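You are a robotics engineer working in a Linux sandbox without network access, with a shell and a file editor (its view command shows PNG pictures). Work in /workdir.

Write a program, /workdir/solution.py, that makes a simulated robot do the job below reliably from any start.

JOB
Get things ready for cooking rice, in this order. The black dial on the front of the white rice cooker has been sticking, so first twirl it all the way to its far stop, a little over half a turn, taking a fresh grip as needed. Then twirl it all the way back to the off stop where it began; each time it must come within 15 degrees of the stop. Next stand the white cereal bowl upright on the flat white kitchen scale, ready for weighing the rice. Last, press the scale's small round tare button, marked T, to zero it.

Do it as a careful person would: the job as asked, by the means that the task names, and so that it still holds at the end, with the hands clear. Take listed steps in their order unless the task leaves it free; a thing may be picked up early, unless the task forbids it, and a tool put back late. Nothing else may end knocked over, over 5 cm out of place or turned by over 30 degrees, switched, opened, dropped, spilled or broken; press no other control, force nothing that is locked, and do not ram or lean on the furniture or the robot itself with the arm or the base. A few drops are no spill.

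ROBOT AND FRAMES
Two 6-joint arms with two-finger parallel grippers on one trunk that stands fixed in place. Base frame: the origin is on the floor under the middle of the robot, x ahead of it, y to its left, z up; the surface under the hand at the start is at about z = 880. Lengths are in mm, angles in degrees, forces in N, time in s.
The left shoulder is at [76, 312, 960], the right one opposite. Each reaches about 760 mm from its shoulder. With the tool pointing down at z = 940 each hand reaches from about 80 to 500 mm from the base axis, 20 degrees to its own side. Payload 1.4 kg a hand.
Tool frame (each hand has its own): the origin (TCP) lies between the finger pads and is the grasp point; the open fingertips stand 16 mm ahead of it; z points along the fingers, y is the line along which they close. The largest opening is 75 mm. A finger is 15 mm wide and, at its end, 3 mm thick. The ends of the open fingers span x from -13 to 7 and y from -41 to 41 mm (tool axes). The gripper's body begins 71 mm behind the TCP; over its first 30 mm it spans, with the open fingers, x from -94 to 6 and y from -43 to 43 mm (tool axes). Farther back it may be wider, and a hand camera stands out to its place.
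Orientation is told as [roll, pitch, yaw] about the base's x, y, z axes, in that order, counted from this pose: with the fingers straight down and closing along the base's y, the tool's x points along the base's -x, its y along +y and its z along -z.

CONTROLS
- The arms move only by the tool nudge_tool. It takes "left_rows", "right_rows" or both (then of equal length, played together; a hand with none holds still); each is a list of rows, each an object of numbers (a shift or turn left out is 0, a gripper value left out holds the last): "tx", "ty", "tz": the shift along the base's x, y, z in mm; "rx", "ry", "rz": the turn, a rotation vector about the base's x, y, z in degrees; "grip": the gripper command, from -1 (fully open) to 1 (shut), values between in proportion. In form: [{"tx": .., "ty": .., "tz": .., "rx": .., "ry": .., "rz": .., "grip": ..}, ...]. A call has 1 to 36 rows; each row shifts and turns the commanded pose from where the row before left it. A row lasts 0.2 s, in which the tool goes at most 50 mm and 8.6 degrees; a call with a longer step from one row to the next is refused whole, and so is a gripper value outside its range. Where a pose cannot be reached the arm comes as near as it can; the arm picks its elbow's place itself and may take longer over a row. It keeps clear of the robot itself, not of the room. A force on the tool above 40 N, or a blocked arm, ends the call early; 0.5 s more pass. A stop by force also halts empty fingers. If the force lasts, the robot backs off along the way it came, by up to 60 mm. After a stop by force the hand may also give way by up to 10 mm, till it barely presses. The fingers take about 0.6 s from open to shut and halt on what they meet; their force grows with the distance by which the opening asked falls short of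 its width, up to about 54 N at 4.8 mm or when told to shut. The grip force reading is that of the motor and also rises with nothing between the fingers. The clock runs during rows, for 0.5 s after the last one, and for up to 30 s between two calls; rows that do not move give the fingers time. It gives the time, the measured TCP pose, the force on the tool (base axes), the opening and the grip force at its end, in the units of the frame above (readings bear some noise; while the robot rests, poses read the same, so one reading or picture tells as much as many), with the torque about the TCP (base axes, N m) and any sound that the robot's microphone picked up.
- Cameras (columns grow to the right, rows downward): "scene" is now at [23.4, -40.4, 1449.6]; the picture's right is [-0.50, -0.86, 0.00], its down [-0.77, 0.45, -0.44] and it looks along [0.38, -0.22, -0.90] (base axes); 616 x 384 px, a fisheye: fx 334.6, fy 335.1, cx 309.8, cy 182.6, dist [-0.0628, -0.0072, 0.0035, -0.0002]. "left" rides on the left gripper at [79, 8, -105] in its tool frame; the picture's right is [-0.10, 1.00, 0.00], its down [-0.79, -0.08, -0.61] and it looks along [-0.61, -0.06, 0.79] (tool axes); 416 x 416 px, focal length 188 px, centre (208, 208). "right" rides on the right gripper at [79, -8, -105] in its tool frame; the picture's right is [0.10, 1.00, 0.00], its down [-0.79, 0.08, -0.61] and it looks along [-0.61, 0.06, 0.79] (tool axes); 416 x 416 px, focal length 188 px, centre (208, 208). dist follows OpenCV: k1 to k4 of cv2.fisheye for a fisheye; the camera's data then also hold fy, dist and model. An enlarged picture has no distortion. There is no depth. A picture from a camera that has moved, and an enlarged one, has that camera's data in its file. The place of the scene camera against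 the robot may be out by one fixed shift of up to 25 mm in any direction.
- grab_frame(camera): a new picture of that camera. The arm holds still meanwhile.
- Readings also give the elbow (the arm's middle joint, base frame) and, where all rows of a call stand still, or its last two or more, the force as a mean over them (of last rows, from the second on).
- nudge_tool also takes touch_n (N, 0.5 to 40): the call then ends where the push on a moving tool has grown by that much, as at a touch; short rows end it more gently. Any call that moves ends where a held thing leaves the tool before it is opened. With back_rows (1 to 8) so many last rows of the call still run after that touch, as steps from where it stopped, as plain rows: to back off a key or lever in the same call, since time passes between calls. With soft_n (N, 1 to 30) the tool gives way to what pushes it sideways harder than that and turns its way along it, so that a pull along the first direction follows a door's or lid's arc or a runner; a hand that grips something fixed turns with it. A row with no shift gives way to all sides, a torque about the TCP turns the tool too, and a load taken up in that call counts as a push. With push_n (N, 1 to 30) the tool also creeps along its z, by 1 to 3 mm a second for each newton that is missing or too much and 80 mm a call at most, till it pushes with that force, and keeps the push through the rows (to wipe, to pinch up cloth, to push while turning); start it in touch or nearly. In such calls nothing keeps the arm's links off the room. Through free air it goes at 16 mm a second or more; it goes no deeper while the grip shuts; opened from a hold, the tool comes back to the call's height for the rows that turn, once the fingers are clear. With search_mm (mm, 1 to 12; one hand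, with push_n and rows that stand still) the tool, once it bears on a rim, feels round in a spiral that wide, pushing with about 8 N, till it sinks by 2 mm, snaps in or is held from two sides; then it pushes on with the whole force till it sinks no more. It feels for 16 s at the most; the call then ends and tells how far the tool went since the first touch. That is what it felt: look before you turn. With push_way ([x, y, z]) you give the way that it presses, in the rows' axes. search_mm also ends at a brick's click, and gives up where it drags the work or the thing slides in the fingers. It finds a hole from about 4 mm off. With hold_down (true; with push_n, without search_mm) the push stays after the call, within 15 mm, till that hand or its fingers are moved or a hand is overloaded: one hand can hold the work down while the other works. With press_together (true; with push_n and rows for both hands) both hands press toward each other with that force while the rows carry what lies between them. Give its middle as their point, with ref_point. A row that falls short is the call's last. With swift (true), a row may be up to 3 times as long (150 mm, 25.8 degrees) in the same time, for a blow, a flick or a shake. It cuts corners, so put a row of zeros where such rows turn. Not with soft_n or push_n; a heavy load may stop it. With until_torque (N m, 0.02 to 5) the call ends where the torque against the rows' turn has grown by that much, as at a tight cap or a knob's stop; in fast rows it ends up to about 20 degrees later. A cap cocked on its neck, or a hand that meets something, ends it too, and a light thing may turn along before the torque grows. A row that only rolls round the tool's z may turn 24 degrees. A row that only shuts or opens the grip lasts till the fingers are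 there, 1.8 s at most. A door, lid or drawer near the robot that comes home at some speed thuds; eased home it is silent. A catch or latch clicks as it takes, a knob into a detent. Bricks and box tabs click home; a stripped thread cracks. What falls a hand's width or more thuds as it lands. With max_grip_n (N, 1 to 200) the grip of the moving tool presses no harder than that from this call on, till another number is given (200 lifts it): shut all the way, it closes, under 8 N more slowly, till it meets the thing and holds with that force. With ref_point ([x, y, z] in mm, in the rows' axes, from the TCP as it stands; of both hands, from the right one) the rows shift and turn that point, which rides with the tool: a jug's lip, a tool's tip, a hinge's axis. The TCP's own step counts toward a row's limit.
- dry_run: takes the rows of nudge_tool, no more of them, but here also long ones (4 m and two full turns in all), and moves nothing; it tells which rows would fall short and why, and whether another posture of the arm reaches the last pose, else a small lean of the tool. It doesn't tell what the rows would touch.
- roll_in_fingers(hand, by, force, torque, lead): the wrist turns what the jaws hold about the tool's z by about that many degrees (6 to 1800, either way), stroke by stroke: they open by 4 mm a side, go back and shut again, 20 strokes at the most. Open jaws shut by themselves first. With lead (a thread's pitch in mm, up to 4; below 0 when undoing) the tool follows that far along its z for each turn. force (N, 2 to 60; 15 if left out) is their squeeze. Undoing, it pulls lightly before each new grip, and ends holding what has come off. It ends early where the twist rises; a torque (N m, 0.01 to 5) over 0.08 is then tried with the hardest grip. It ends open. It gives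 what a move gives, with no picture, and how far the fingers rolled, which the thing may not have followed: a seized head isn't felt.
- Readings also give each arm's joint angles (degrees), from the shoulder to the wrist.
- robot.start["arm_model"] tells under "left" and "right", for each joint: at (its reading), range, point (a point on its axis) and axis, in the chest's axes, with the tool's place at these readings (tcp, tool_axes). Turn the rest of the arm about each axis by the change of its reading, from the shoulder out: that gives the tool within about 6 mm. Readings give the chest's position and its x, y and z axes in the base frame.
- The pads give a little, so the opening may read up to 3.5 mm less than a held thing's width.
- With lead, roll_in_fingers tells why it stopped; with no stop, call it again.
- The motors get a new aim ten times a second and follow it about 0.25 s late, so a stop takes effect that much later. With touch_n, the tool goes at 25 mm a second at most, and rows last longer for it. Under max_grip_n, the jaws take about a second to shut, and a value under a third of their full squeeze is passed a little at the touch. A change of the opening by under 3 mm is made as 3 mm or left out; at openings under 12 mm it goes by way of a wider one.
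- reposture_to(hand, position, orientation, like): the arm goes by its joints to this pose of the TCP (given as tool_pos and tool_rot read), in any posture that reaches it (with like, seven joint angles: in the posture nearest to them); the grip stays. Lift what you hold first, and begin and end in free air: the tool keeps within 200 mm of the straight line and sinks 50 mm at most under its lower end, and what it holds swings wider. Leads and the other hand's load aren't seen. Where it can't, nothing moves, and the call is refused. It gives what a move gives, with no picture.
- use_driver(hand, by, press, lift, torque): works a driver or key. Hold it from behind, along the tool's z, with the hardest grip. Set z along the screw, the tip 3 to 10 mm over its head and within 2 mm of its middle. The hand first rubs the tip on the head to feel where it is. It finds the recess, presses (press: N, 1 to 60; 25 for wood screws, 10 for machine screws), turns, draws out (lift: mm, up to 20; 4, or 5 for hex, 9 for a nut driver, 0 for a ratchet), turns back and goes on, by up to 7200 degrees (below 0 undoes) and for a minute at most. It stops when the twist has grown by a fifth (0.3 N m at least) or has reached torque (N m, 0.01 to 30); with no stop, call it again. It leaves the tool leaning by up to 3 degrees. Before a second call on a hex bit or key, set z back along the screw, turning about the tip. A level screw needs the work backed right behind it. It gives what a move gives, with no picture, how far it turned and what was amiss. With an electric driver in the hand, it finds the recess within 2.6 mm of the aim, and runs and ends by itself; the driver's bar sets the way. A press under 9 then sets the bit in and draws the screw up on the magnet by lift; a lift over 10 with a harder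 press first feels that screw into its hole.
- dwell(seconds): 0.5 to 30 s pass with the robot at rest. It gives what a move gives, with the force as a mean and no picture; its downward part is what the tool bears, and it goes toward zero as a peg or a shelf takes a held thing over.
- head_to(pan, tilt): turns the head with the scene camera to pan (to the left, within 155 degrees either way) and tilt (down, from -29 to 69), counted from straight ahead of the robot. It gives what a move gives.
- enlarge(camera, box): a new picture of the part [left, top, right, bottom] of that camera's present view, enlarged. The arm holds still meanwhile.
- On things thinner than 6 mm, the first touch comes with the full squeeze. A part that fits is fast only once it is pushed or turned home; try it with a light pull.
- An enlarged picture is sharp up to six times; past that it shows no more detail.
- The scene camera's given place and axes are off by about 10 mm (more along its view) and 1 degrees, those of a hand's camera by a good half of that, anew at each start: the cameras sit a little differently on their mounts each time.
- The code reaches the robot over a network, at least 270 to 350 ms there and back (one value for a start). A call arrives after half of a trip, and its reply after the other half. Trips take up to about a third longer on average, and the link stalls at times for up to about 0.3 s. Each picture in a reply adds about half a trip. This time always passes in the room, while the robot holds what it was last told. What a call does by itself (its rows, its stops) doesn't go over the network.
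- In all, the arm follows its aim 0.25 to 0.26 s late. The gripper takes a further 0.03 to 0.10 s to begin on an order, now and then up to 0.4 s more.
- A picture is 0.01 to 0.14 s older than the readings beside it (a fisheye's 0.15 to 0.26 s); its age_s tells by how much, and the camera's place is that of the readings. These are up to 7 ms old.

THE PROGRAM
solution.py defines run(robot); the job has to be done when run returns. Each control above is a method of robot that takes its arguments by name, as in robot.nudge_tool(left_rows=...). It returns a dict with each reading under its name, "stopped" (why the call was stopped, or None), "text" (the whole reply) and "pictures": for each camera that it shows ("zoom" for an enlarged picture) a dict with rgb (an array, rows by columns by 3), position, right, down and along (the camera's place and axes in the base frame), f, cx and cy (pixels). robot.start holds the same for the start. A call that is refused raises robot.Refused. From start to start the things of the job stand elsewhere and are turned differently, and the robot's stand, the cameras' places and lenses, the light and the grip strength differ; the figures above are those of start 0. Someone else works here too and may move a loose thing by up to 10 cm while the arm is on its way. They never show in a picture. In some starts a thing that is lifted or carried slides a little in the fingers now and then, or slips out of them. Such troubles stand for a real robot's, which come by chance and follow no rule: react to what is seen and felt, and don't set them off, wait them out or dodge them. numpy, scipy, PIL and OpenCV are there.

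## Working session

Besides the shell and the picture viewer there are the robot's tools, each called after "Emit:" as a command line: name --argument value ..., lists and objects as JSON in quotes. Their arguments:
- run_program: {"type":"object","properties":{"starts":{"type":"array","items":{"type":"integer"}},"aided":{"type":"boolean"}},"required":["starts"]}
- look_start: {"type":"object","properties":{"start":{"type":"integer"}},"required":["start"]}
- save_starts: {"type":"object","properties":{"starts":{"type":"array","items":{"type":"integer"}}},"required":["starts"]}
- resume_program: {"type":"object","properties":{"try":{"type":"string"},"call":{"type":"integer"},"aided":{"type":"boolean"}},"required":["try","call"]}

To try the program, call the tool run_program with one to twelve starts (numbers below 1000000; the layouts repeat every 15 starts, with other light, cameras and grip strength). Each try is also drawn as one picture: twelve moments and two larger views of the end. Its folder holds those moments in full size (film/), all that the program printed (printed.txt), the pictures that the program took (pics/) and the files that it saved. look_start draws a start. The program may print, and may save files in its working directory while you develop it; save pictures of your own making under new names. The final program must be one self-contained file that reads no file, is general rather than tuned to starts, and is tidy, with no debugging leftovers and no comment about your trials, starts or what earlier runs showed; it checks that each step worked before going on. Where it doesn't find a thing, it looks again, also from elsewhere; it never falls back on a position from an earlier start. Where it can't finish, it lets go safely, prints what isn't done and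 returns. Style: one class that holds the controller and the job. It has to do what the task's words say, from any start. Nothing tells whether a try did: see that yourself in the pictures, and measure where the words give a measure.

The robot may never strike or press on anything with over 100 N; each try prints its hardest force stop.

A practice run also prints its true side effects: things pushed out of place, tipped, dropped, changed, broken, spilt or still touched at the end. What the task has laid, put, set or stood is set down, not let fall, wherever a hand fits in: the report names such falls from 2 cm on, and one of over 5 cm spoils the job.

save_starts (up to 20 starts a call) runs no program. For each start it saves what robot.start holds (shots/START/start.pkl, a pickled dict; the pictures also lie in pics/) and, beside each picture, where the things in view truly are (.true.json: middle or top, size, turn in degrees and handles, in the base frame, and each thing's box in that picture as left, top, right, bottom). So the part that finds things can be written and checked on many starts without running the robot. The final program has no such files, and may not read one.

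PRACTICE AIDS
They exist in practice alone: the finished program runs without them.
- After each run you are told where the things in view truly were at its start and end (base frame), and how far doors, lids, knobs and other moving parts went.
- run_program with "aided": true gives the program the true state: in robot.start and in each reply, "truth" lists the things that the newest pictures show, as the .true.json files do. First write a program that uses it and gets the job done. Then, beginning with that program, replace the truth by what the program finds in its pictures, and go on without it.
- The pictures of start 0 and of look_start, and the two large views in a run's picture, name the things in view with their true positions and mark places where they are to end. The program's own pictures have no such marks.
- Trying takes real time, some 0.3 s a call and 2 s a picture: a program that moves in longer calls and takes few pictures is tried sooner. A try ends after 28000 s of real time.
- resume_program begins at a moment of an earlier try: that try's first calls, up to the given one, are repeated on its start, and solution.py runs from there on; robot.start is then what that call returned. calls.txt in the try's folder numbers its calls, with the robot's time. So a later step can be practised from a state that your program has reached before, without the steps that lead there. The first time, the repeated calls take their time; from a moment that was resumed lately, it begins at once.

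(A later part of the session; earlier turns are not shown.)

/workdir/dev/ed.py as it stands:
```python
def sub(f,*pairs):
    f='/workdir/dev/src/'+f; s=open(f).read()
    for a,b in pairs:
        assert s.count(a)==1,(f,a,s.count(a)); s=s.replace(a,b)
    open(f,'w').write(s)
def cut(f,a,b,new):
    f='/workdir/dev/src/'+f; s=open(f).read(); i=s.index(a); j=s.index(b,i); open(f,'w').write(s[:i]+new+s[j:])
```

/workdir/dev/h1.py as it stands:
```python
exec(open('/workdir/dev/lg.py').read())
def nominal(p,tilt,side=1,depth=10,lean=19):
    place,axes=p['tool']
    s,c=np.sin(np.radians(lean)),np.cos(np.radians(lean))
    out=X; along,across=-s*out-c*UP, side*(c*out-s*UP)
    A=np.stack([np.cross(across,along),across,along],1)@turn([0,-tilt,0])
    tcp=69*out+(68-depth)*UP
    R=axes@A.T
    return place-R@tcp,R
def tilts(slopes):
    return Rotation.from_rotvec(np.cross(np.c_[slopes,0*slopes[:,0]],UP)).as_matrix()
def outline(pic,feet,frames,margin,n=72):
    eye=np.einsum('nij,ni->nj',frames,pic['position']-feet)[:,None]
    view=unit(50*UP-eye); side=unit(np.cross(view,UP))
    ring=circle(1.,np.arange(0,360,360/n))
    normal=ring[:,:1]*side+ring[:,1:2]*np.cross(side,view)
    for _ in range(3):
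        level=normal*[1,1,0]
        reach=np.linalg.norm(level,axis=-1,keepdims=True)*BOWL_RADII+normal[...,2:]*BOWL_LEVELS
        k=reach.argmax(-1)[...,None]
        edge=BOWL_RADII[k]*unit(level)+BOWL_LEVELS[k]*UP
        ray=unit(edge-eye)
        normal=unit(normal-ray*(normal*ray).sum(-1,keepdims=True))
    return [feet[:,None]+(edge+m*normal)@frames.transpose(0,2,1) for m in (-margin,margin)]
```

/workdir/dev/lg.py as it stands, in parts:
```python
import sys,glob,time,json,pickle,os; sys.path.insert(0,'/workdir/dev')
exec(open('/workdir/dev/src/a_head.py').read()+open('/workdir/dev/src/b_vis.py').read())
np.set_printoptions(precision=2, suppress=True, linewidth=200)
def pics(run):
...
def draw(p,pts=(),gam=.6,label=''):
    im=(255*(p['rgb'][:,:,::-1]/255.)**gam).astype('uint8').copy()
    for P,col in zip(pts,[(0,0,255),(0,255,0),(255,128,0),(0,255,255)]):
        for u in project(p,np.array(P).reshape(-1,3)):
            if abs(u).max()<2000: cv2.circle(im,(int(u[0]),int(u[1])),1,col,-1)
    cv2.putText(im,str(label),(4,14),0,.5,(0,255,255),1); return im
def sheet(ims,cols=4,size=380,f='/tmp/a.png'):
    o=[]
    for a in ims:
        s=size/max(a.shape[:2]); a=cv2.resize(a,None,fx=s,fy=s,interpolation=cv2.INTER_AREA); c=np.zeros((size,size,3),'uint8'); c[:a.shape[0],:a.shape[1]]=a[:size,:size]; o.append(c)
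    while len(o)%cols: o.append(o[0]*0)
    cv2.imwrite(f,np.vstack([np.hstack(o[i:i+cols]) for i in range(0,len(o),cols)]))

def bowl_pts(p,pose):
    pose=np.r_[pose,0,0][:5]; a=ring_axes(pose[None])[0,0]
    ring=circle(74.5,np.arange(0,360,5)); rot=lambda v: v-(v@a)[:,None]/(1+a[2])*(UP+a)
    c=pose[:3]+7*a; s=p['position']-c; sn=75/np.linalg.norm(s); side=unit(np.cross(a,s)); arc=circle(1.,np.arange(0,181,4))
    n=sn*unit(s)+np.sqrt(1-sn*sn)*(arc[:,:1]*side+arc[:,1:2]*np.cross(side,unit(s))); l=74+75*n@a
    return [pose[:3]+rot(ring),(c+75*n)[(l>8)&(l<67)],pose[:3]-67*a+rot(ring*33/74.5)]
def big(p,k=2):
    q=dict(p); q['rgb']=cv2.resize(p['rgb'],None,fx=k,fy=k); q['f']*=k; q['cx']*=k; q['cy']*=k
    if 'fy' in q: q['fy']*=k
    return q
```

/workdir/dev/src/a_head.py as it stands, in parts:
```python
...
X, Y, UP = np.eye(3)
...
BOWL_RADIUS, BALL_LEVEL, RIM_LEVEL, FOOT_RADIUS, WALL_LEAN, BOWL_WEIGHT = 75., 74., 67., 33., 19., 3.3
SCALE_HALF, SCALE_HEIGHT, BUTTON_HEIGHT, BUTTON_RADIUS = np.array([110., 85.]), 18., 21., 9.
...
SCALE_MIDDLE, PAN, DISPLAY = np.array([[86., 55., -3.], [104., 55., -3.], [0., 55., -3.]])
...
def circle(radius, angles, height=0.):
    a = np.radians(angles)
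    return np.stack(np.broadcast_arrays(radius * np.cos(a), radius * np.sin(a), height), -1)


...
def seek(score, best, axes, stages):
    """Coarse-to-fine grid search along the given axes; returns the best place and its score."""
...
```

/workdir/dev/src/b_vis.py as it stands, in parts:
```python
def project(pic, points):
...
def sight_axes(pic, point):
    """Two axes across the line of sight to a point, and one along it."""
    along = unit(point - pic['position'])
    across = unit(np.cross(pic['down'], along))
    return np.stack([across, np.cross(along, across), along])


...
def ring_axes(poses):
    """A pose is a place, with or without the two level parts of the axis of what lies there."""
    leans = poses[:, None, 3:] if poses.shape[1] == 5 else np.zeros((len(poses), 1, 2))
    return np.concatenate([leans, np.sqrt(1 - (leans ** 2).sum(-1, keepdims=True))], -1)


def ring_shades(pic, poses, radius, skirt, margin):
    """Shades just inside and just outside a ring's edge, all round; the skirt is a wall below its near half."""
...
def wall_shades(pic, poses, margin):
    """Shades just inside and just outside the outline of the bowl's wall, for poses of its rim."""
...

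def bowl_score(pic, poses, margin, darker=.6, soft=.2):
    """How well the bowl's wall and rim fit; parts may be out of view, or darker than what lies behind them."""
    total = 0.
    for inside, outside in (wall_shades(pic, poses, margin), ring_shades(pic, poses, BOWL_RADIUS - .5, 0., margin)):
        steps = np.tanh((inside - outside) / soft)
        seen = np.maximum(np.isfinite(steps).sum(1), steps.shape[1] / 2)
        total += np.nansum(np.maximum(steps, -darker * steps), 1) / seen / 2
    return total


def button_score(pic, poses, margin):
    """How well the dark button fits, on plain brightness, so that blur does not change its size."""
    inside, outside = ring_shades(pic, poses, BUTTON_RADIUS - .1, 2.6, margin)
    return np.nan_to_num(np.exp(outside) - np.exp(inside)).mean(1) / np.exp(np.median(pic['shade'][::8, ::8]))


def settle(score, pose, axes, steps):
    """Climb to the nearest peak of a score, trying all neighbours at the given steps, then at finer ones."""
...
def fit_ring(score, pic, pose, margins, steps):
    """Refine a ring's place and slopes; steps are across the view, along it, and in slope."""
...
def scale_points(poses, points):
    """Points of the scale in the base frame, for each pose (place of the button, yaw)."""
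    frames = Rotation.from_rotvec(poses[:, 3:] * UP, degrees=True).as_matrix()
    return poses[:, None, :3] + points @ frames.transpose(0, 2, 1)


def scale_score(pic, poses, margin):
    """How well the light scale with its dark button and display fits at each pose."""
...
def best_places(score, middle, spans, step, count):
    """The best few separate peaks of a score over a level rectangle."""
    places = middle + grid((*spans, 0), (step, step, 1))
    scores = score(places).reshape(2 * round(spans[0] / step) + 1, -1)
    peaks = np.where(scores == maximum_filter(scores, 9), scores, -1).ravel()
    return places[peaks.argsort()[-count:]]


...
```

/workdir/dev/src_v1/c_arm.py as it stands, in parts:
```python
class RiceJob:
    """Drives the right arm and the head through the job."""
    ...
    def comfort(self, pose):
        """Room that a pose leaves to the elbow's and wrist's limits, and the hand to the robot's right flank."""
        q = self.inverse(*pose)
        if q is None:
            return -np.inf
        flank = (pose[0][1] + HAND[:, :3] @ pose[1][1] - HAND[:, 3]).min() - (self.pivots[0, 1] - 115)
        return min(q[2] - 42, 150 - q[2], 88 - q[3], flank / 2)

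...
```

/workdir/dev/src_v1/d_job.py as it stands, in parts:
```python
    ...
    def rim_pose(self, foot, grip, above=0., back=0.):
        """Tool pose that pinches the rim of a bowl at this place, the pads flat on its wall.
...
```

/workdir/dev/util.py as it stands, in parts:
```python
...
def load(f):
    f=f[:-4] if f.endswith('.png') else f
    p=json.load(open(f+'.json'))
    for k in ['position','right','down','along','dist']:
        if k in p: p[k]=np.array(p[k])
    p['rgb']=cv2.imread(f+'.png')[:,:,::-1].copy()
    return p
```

View /tmp/a.png

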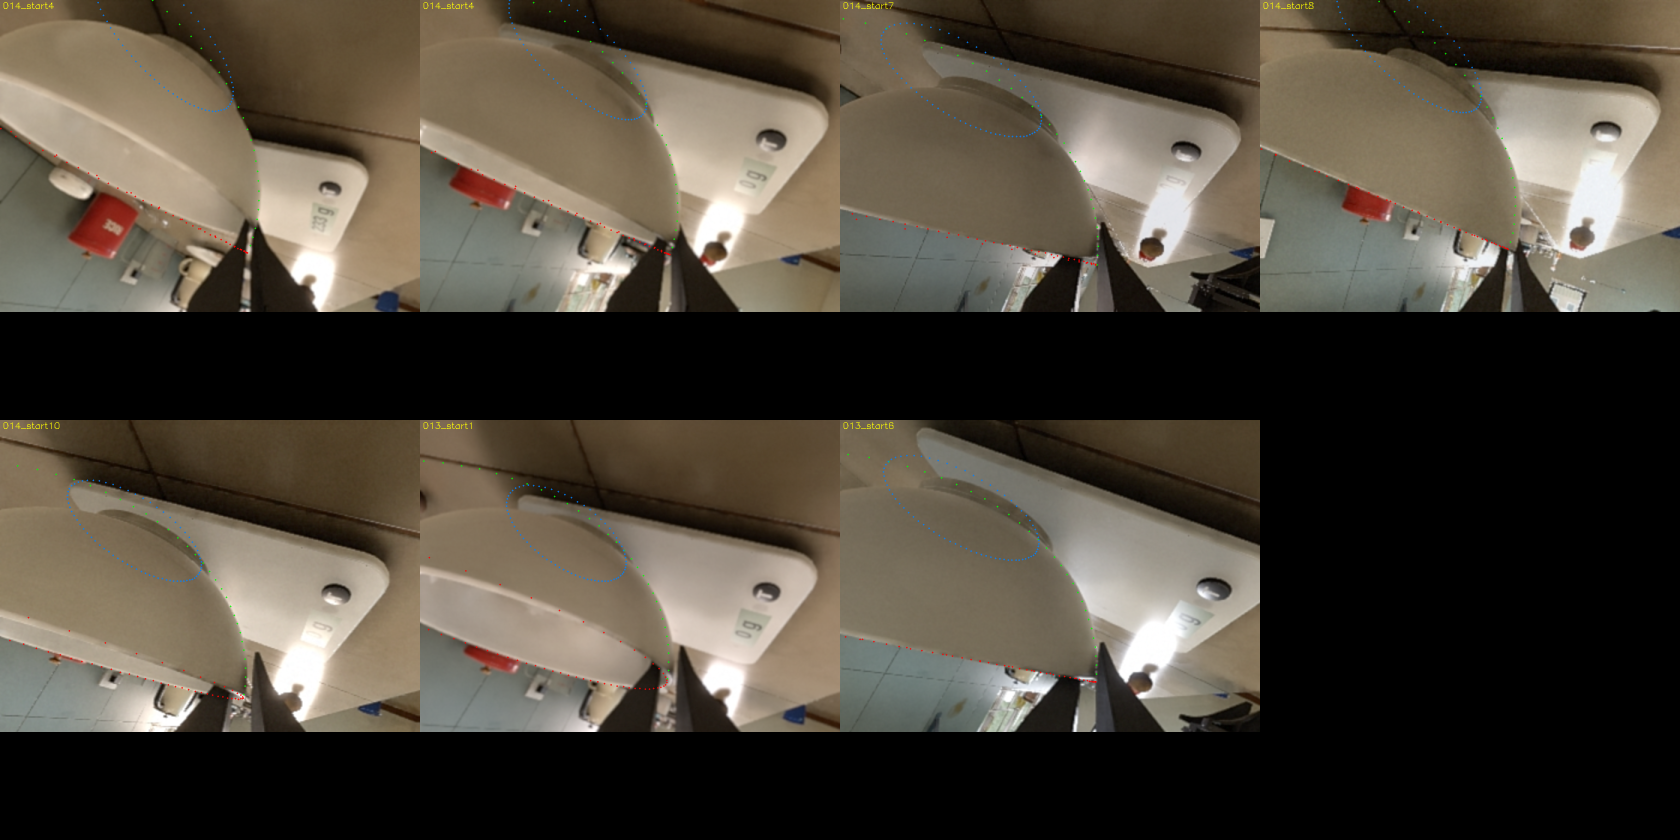

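```bash
cd /workdir; cat > /tmp/s.py <<'E'
exec(open('/workdir/dev/h1.py').read())
def held_score(pic,poses,margin,soft=.08):
    total=0
    for w,(inside,outside) in zip((2,1),(wall_shades(pic,poses,margin),ring_shades(pic,poses,BOWL_RADIUS-.5,0.,margin))):
        total=total+w*np.nan_to_num(np.tanh(np.abs(inside-outside)/soft),nan=.4).mean(1)/3
    return total
ims=[]
for run,k,tilt in (('014_start4',129,42),('014_start4',148,50),('014_start7',141,50),('014_start8',132,50),('014_start10',135,42),('013_start1',148,42),('013_start6',0,50)):
    P=pics(run)
    if k not in P: k=[j for j in P if 2<P[j]['gap']<20][0]
    p=P[k]; foot,R=nominal(p,tilt); place,axes=p['tool']
    t=time.time()
    rim=foot+67*R[:,2]
    A=np.zeros((5,5)); A[:3,:3]=axes.T; A[3:,3:]=np.eye(2)
    pose,q0=seek(lambda c: held_score(p,c,2.,.15),np.r_[rim-5*UP,0,0],A,[((20,4,20,.28,.28),(4,4,4,.07,.07))])
    ring,q=fit_ring(lambda pic,c,m: held_score(pic,c,m)+1.8*(c[:,3:]**2).sum(1),p,pose,(1.5,.8),(2,3,.03))
    a=ring_axes(ring[None])[0,0]; f=ring[:3]-67*a
    print(run,k,p['gap'],'rim',ring[:3]-rim,'foot',f-foot,'lean',(a-R[:,2])*57,'%.2f %.2f %.1fs'%(q0,q,time.time()-t), 'normal',axes[:,1]@(ring[:3]+7*a-place))
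    ims.append(draw(big(p),bowl_pts(p,ring),.8,run)[:520,:700])
sheet(ims,4,420)
E
python3 /tmp/s.py
```

```text
014_start4 129 2.5 rim [  4.33  -0.64 -15.12] foot [  3.87  -5.19 -14.7 ] lean [ 0.39  3.87 -0.35] 0.80 0.83 0.6s normal -69.23018435809156
014_start4 148 3.4 rim [ 0.06  0.19 -4.48] foot [ 1.8   1.05 -4.46] lean [-1.48 -0.74 -0.01] 0.73 0.79 0.5s normal -68.8749692206672
014_start7 141 9.2 rim [-4.81  0.94 12.95] foot [ 8.51  0.41 14.41] lean [-11.34   0.45  -1.24] 0.68 0.71 0.5s normal -68.81334785238403
014_start8 132 4.0 rim [  2.93  -8.91 -11.65] foot [  3.26 -12.69 -11.56] lean [-0.28  3.22 -0.08] 0.75 0.76 0.5s normal -71.88873183477479
014_start10 135 10.6 rim [-1.19  3.86 12.19] foot [ 8.67  2.47 12.93] lean [-8.39  1.18 -0.63] 0.71 0.76 0.5s normal -71.5292703154715
013_start1 148 9.9 rim [-2.2   2.56 12.77] foot [ 8.89  5.74 13.86] lean [-9.44 -2.71 -0.93] 0.69 0.77 0.5s normal -71.10418894031899
013_start6 124 8.9 rim [ 7.09 13.25  4.65] foot [ 5.83 30.99  7.05] lean [  1.08 -15.09  -2.04] 0.65 0.65 0.5s normal -75.73209299836351
```

View /tmp/a.png

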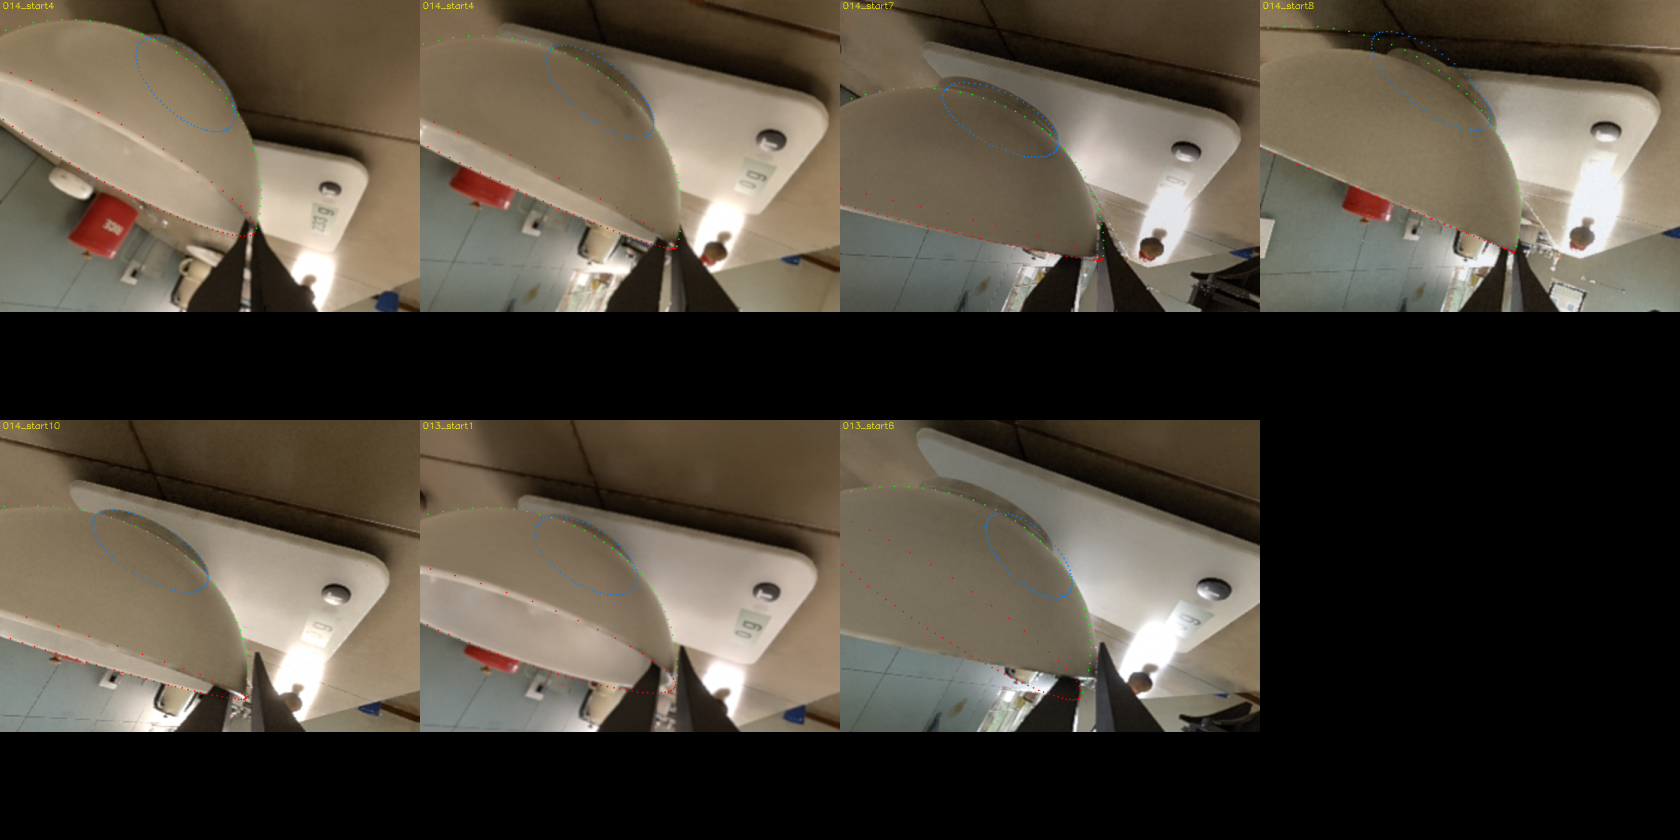

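```bash
cd /workdir; cat > /tmp/s.py <<'E'
exec(open('/workdir/dev/h1.py').read())
ims=[]
for run,k,sc,ref in (('014_start4',129,[445,34.5,901,-1],'(456,50.5)'),('014_start4',148,[452,47,901,3],'(456,50.5)'),('014_start7',141,[495,38,901,0],'(498,46)'),('014_start8',132,[490,-14,901,0],'(497,-7)'),('014_start10',135,[442,31,901,-1],'(447,37.5)'),('013_start1',148,[447,38,905,0],''),('013_start6',0,[497,32,895,0],'')):
    P=pics(run)
    if k not in P: k=[j for j in P if 2<P[j]['gap']<20][0]
    p=P[k]; t=time.time(); sc=np.array(sc,float)
    pose,q=seek(lambda c:scale_score(p,c,5.),sc,np.eye(4),[((100,100,12,0),(5,5,6,1)),((6,6,8,8),(2,2,2,2))])
    pose,q=settle(lambda c:scale_score(p,c,2.),pose,np.eye(4),np.ones(4)*2)
    print(run,pose,q,ref,time.time()-t)
    t=np.linspace(-1,1,20)[:,None]; a,b=SCALE_HALF
    pts=np.vstack([SCALE_MIDDLE+np.vstack([a*X+t*b*Y,-a*X+t*b*Y,b*Y+t*a*X,-b*Y+t*a*X]),circle(9,np.arange(0,360,30))])
    ims.append(draw(big(p),[scale_points(pose[None],pts)[0]],.8,run)[:520,:700])
sheet(ims,4,420)
E
python3 /tmp/s.py
cat > dev/rj.py <<'E'
exec(open('/workdir/dev/lg.py').read())
exec(open('/workdir/dev/src/c_arm.py').read()+open('/workdir/dev/src/d_job.py').read())
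RiceJob.note=lambda s,*a:None
class R: pass
def job(n=0):
    r=R(); r.start=pickle.load(open(f'/workdir/shots/{n}/start.pkl','rb')); return RiceJob(r)
E
cat > /tmp/s2.py <<'E'
exec(open('/workdir/dev/rj.py').read())
BOWL_HEIGHT=68.
J=job()
for WALL_LEAN in (19,14,10):
  for goal in ([548,90,898],[598,90,898],[615,105,898]):
    goal=np.array(goal,float)
    print(WALL_LEAN,goal,[[round(min(J.comfort(J.rim_pose(goal,(rr,t),a)) for a in (0,35)),0) for t in (35,42,50,56)] for rr in (30,45,60)])
E
python3 /tmp/s2.py
```

```text
014_start4 [452.   39.5 902.    3.5] 0.4300289956402132 (456,50.5) 0.09875965118408203
014_start4 [451.   48.5 894.    3. ] 0.4254024394812886 (456,50.5) 0.07055258750915527
014_start7 [490.  48. 897.   2.] 0.32945284635990757 (498,46) 0.06888389587402344
014_start8 [395.   84.5 898.   -7.5] 0.3566733048930813 (497,-7) 0.0682830810546875
014_start10 [442.   30.  901.5  -1. ] 0.39279557790431935 (447,37.5) 0.06937050819396973
013_start1 [444.   34.  918.5   2. ] 0.5203894512734526  0.06878972053527832
013_start6 [483.5  35.5 896.   -3. ] 0.3583889097672145  0.06698417663574219
19 [548.  90. 898.] [[np.float64(6.0), np.float64(15.0), np.float64(24.0), np.float64(29.0)], [np.float64(4.0), np.float64(18.0), np.float64(30.0), np.float64(37.0)], [np.float64(-13.0), np.float64(12.0), np.float64(27.0), np.float64(37.0)]]
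19 [598.  90. 898.] [[-inf, -inf, np.float64(2.0), np.float64(10.0)], [-inf, np.float64(-10.0), np.float64(11.0), np.float64(21.0)], [-inf, -inf, np.float64(7.0), np.float64(20.0)]]
19 [615. 105. 898.] [[-inf, -inf, -inf, np.float64(-7.0)], [-inf, -inf, np.float64(-6.0), np.float64(8.0)], [-inf, -inf, np.float64(-14.0), np.float64(7.0)]]
14 [548.  90. 898.] [[np.float64(-11.0), np.float64(4.0), np.float64(15.0), np.float64(22.0)], [np.float64(-9.0), np.float64(10.0), np.float64(24.0), np.float64(33.0)], [-inf, np.float64(6.0), np.float64(24.0), np.float64(34.0)]]
14 [598.  90. 898.] [[-inf, -inf, -inf, np.float64(-1.0)], [-inf, -inf, np.float64(2.0), np.float64(14.0)], [-inf, -inf, np.float64(1.0), np.float64(16.0)]]
14 [615. 105. 898.] [[-inf, -inf, -inf, -inf], [-inf, -inf, -inf, np.float64(-1.0)], [-inf, -inf, -inf, np.float64(1.0)]]
10 [548.  90. 898.] [[-inf, np.float64(-9.0), np.float64(7.0), np.float64(16.0)], [-inf, np.float64(2.0), np.float64(19.0), np.float64(29.0)], [-inf, np.float64(-0.0), np.float64(20.0), np.float64(31.0)]]
10 [598.  90. 898.] [[-inf, -inf, -inf, np.float64(-17.0)], [-inf, -inf, np.float64(-8.0), np.float64(9.0)], [-inf, -inf, np.float64(-6.0), np.float64(12.0)]]
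10 [615. 105. 898.] [[-inf, -inf, -inf, -inf], [-inf, -inf, -inf, np.float64(-11.0)], [-inf, -inf, -inf, np.float64(-4.0)]]
```

View /tmp/a.png

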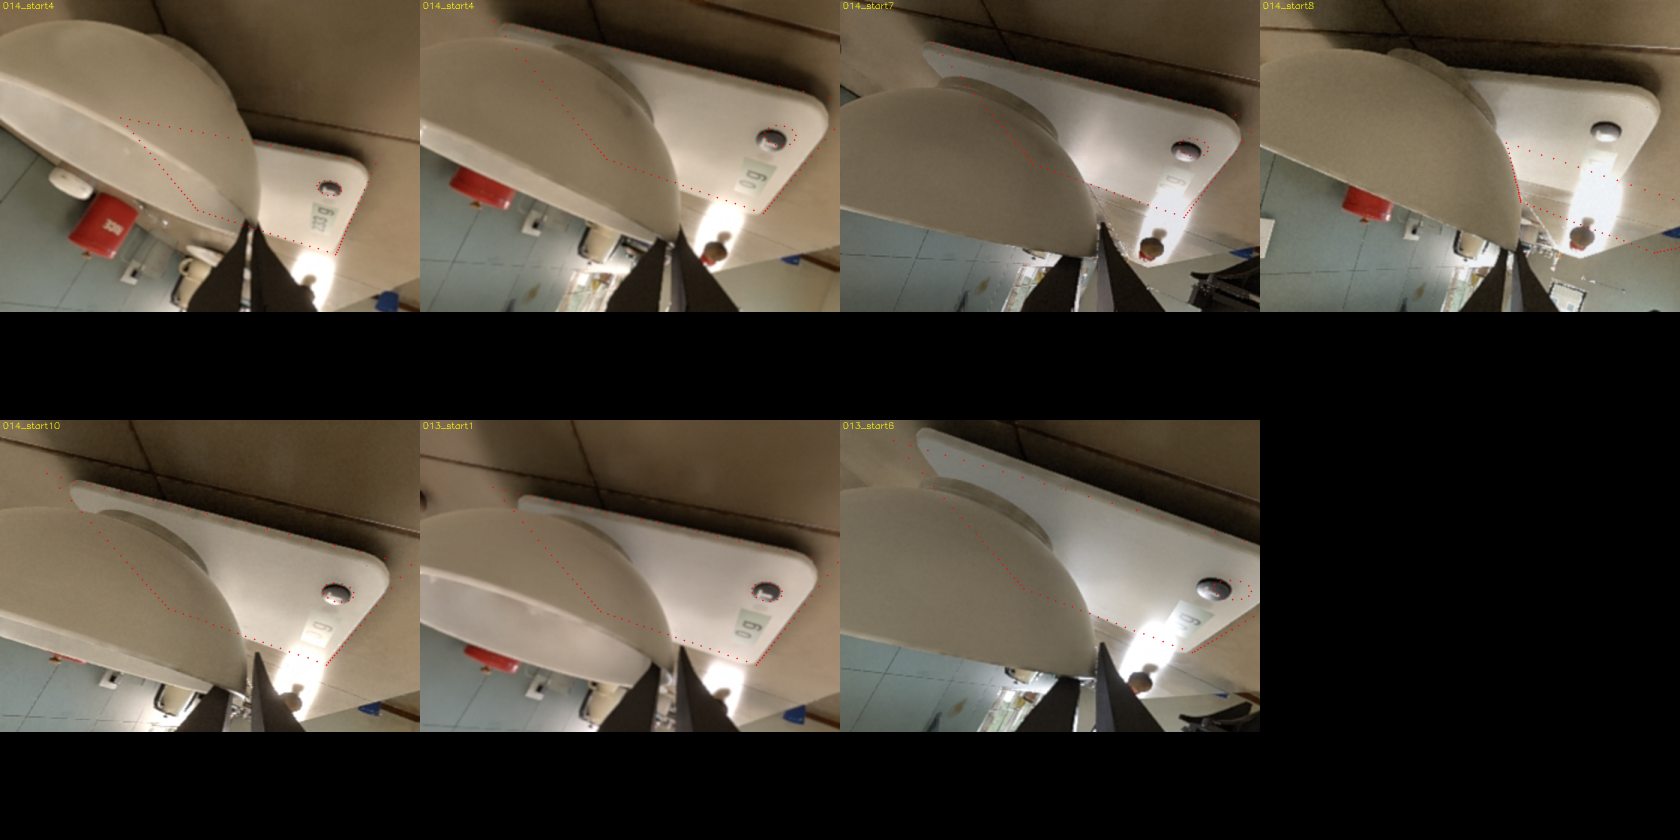

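```bash
cd /workdir; cat > /tmp/s.py <<'E'
exec(open('/workdir/dev/lg.py').read())
import re
S=[]
for run in ('013_start1','013_start6','014_start4','014_start7','014_start8','014_start10'):
    P=pics(run); last=None
    for l in open(f'/workdir/runs/{run}/log.txt'):
        m=re.match(r'#(\d+) survey \[([^\]]*)\] [\d.]+ \[([^\]]*)\]',l)
        if m:
            b=np.array(m[3].split(),float)
            if last is None or np.linalg.norm(b-last)>5: S.append((P[int(m[1])],b,run[9:]+' '+m[1]))
            last=b
for d1,s1,d2,s2,mc in ((0,.4,0,.3,7.),(.3,.3,.6,.2,7.),(.3,.2,.3,.2,6.),(0,.2,0,.2,6.)):
  print('variant',d1,s1,d2,s2); o=[];t=time.time()
  for p,b,name in S:
    c=best_places(lambda c:bowl_score(p,c,mc,d1,s1),np.array([520.,-30.,880+67]),(260,420),6.,6)
    F=[seek(lambda c:bowl_score(p,c,2.6,d2,s2),pl,sight_axes(p,pl),[((8,8,54),(2,2,6))]) for pl in c]
    good=[f for f in F if np.linalg.norm((f[0]-b)[:2])<55]; bad=[f[1] for f in F if np.linalg.norm((f[0]-b)[:2])>=55]
    o.append('%.2f/%.2f'%(max([f[1] for f in good]+[0]),max(bad+[0])))
  print(' '.join(o),(time.time()-t)/len(S))
E
python3 /tmp/s.py
```

```text
variant 0 0.4 0 0.3
0.89/0.39 0.94/0.38 0.53/0.39 0.88/0.35 0.92/0.35 0.52/0.36 0.91/0.37 0.96/0.37 0.49/0.31 0.50/0.31 0.89/0.33 0.92/0.33 0.55/0.33 0.88/0.30 0.90/0.31 0.91/0.31 0.40/0.30 0.87/0.37 0.94/0.37 0.46/0.37 0.4920745849609375
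variant 0.3 0.3 0.6 0.2
0.96/0.57 0.99/0.53 0.63/0.56 0.94/0.46 0.97/0.45 0.63/0.47 0.97/0.49 0.99/0.51 0.59/0.52 0.61/0.48 0.95/0.45 0.97/0.45 0.67/0.46 0.94/0.55 0.96/0.40 0.97/0.57 0.53/0.53 0.93/0.54 0.98/0.54 0.55/0.47 0.49006922245025636
variant 0.3 0.2 0.3 0.2
0.96/0.50 0.99/0.47 0.63/0.49 0.94/0.44 0.97/0.44 0.62/0.44 0.97/0.41 0.99/0.37 0.53/0.46 0.61/0.38 0.95/0.40 0.97/0.40 0.67/0.40 0.94/0.37 0.96/0.37 0.97/0.50 0.52/0.37 0.93/0.46 0.98/0.46 0.54/0.43 0.46609035730361936
variant 0 0.2 0 0.2
0.96/0.45 0.99/0.45 0.62/0.45 0.94/0.39 0.97/0.39 0.62/0.40 0.97/0.40 0.99/0.35 0.52/0.37 0.61/0.37 0.95/0.38 0.97/0.38 0.67/0.39 0.94/0.34 0.96/0.34 0.97/0.34 0.00/0.46 0.93/0.41 0.98/0.41 0.54/0.42 0.49146238565444944
```

```bash
cd /workdir; cat > /tmp/s.py <<'E'
exec(open('/workdir/dev/lg.py').read())
import re
S=[]
for run in ('013_start1','013_start6','014_start4','014_start7','014_start8','014_start10'):
    P=pics(run); last=None
    for l in open(f'/workdir/runs/{run}/log.txt'):
        m=re.match(r'#(\d+) survey \[([^\]]*)\] [\d.]+ \[([^\]]*)\]',l)
        if m:
            b=np.array(m[3].split(),float)
            if last is None or np.linalg.norm(b-last)>5: S.append((P[int(m[1])],b,run[9:]+' '+m[1]))
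            last=b
pickle.dump(S,open('/tmp/S.pkl','wb'))
ims=[]
for p,b,name in S:
    if b[1]<0: continue
    r,q=seek(lambda c:bowl_score(p,c,2.6,.6,.15),b+67*UP,sight_axes(p,b),[((8,8,54),(1,1,4))])
    parts=[np.tanh((i-o)/.15)[0] for i,o in (wall_shades(p,r[None],2.6),ring_shades(p,r[None],74.5,0,2.6))]
    print(name,b,r-67*UP,q,[(np.nanmean(a).round(2),np.nanmean(np.abs(a)).round(2)) for a in parts])
    u=(project(p,r)*4).astype(int)
    ims.append(draw(big(p,4),[a[::2] for a in bowl_pts(p,r)[:2]],1,name)[u[1]-200:u[1]+240,u[0]-220:u[0]+220])
sheet(ims,4,400)
E
python3 /tmp/s.py
```

```text
1 156 [557.24  94.03 898.  ] [559.52  95.64 900.28] 0.6910656953710377 [(np.float64(0.52), np.float64(0.52)), (np.float64(0.86), np.float64(0.86))]
6 132 [597.85  94.2  898.  ] [606.45  95.74 900.78] 0.6989058430992975 [(np.float64(0.56), np.float64(0.58)), (np.float64(0.79), np.float64(0.83))]
4 138 [588.49 119.64 898.  ] [582.73 118.17 908.89] 0.6456894719020843 [(np.float64(0.38), np.float64(0.41)), (np.float64(0.89), np.float64(0.89))]
4 157 [573.76 115.89 898.  ] [572.23 116.86 907.73] 0.693095722876669 [(np.float64(0.52), np.float64(0.52)), (np.float64(0.86), np.float64(0.86))]
7 150 [606.01  96.56 898.  ] [599.3   97.54 908.54] 0.7446610122523287 [(np.float64(0.61), np.float64(0.61)), (np.float64(0.88), np.float64(0.88))]
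8 141 [617.83  50.26 898.  ] [607.1   50.18 921.11] 0.6421429725255623 [(np.float64(0.4), np.float64(0.42)), (np.float64(0.86), np.float64(0.87))]
10 144 [583.36  89.05 898.  ] [586.44  90.51 890.16] 0.6098933005035161 [(np.float64(0.35), np.float64(0.47)), (np.float64(0.53), np.float64(0.83))]
```

View /tmp/a.png

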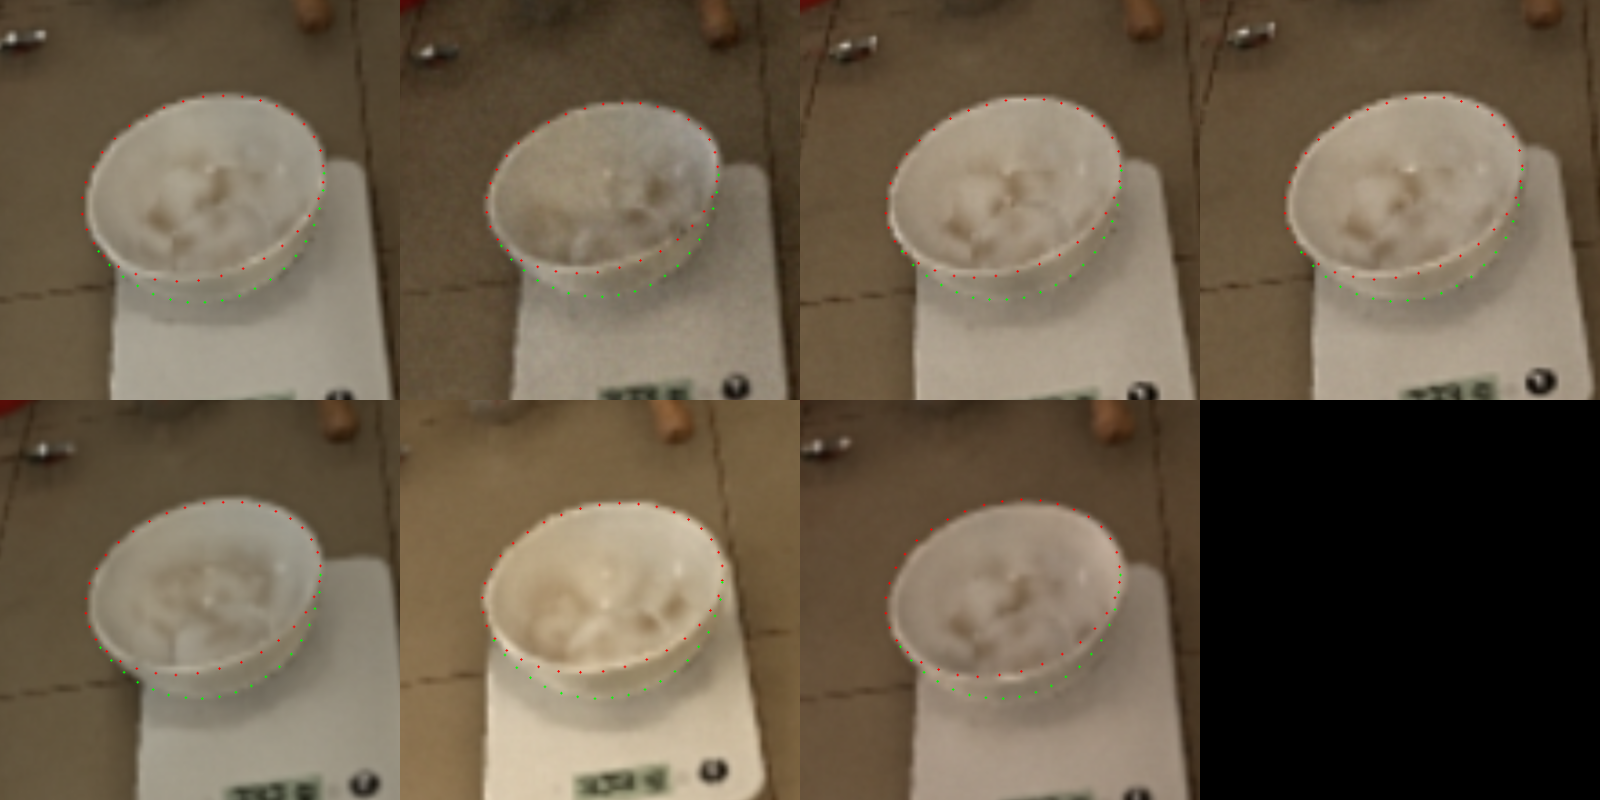

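```bash
cd /workdir; cat > /tmp/e.py <<'E'
exec(open('/workdir/dev/ed.py').read())
cut('b_vis.py','def bowl_score','def button_score','''def bowl_score(pic, poses, margin, darker=0.):
    """How well the bowl's rim and wall fit. Parts may be out of view; those darker than their ground count so much."""
    inside, outside = map(np.hstack, zip(ring_shades(pic, poses, BOWL_RADIUS - .5, 0., margin),
                                         wall_shades(pic, poses, margin)))
    steps = np.tanh((inside - outside) / (.08 + .03 * margin))
    return np.nansum(np.maximum(steps, -darker * steps), 1) / np.maximum(np.isfinite(steps).sum(1), 80)


''')
E
python3 /tmp/e.py; cat > /tmp/s.py <<'E'
exec(open('/workdir/dev/lg.py').read())
S=pickle.load(open('/tmp/S.pkl','rb'))
for mc,n,five in ((7.,6,0),(6.,6,0),(6.,6,1),(5.,6,1)):
  print('variant',mc,n,five); o=[];t=time.time()
  for p,b,name in S:
    c=best_places(lambda c:bowl_score(p,c,mc),np.array([520.,-30.,880+67+6]),(260,420),6.,n)
    F=[seek(lambda c:bowl_score(p,c,2.6),pl,sight_axes(p,pl),[((8,8,54),(2,2,6))]) for pl in c]
    if five: F=[fit_ring(bowl_score,p,np.r_[f[0],0,0],(4.,2.6),(2,6,.05)) for f in F]
    good=[f for f in F if np.linalg.norm((f[0][:3]-b)[:2])<55]; bad=[f[1] for f in F if np.linalg.norm((f[0][:3]-b)[:2])>=55]
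    o.append('%.2f/%.2f'%(max([f[1] for f in good]+[0]),max(bad+[0])))
  print(' '.join(o),(time.time()-t)/len(S))
E
python3 /tmp/s.py
```

```text
variant 7.0 6 0
0.97/0.50 0.99/0.50 0.73/0.51 0.94/0.45 0.98/0.45 0.73/0.45 0.98/0.44 1.00/0.40 0.71/0.41 0.73/0.41 0.96/0.39 0.98/0.39 0.77/0.40 0.96/0.39 0.97/0.37 0.98/0.46 0.68/0.39 0.94/0.46 0.99/0.46 0.67/0.43 0.4480429172515869
variant 6.0 6 0
0.96/0.50 0.99/0.50 0.73/0.50 0.94/0.45 0.98/0.45 0.72/0.45 0.98/0.40 1.00/0.40 0.71/0.41 0.73/0.41 0.96/0.40 0.98/0.39 0.77/0.38 0.96/0.39 0.97/0.40 0.98/0.45 0.68/0.39 0.94/0.46 0.99/0.46 0.67/0.43 0.43156157732009887
variant 6.0 6 1
0.97/0.54 1.00/0.54 0.75/0.54 0.96/0.48 0.99/0.49 0.74/0.46 0.98/0.48 1.00/0.48 0.72/0.44 0.75/0.46 0.96/0.47 0.98/0.43 0.78/0.44 0.96/0.42 0.97/0.42 0.98/0.48 0.71/0.42 0.95/0.48 0.99/0.48 0.68/0.56 0.8840913534164428
variant 5.0 6 1
0.97/0.54 1.00/0.54 0.75/0.54 0.96/0.48 0.99/0.49 0.74/0.46 0.98/0.48 1.00/0.48 0.72/0.44 0.75/0.46 0.96/0.47 0.98/0.43 0.78/0.44 0.96/0.40 0.97/0.42 0.98/0.48 0.71/0.42 0.95/0.48 0.99/0.48 0.68/0.47 0.8610571622848511
```

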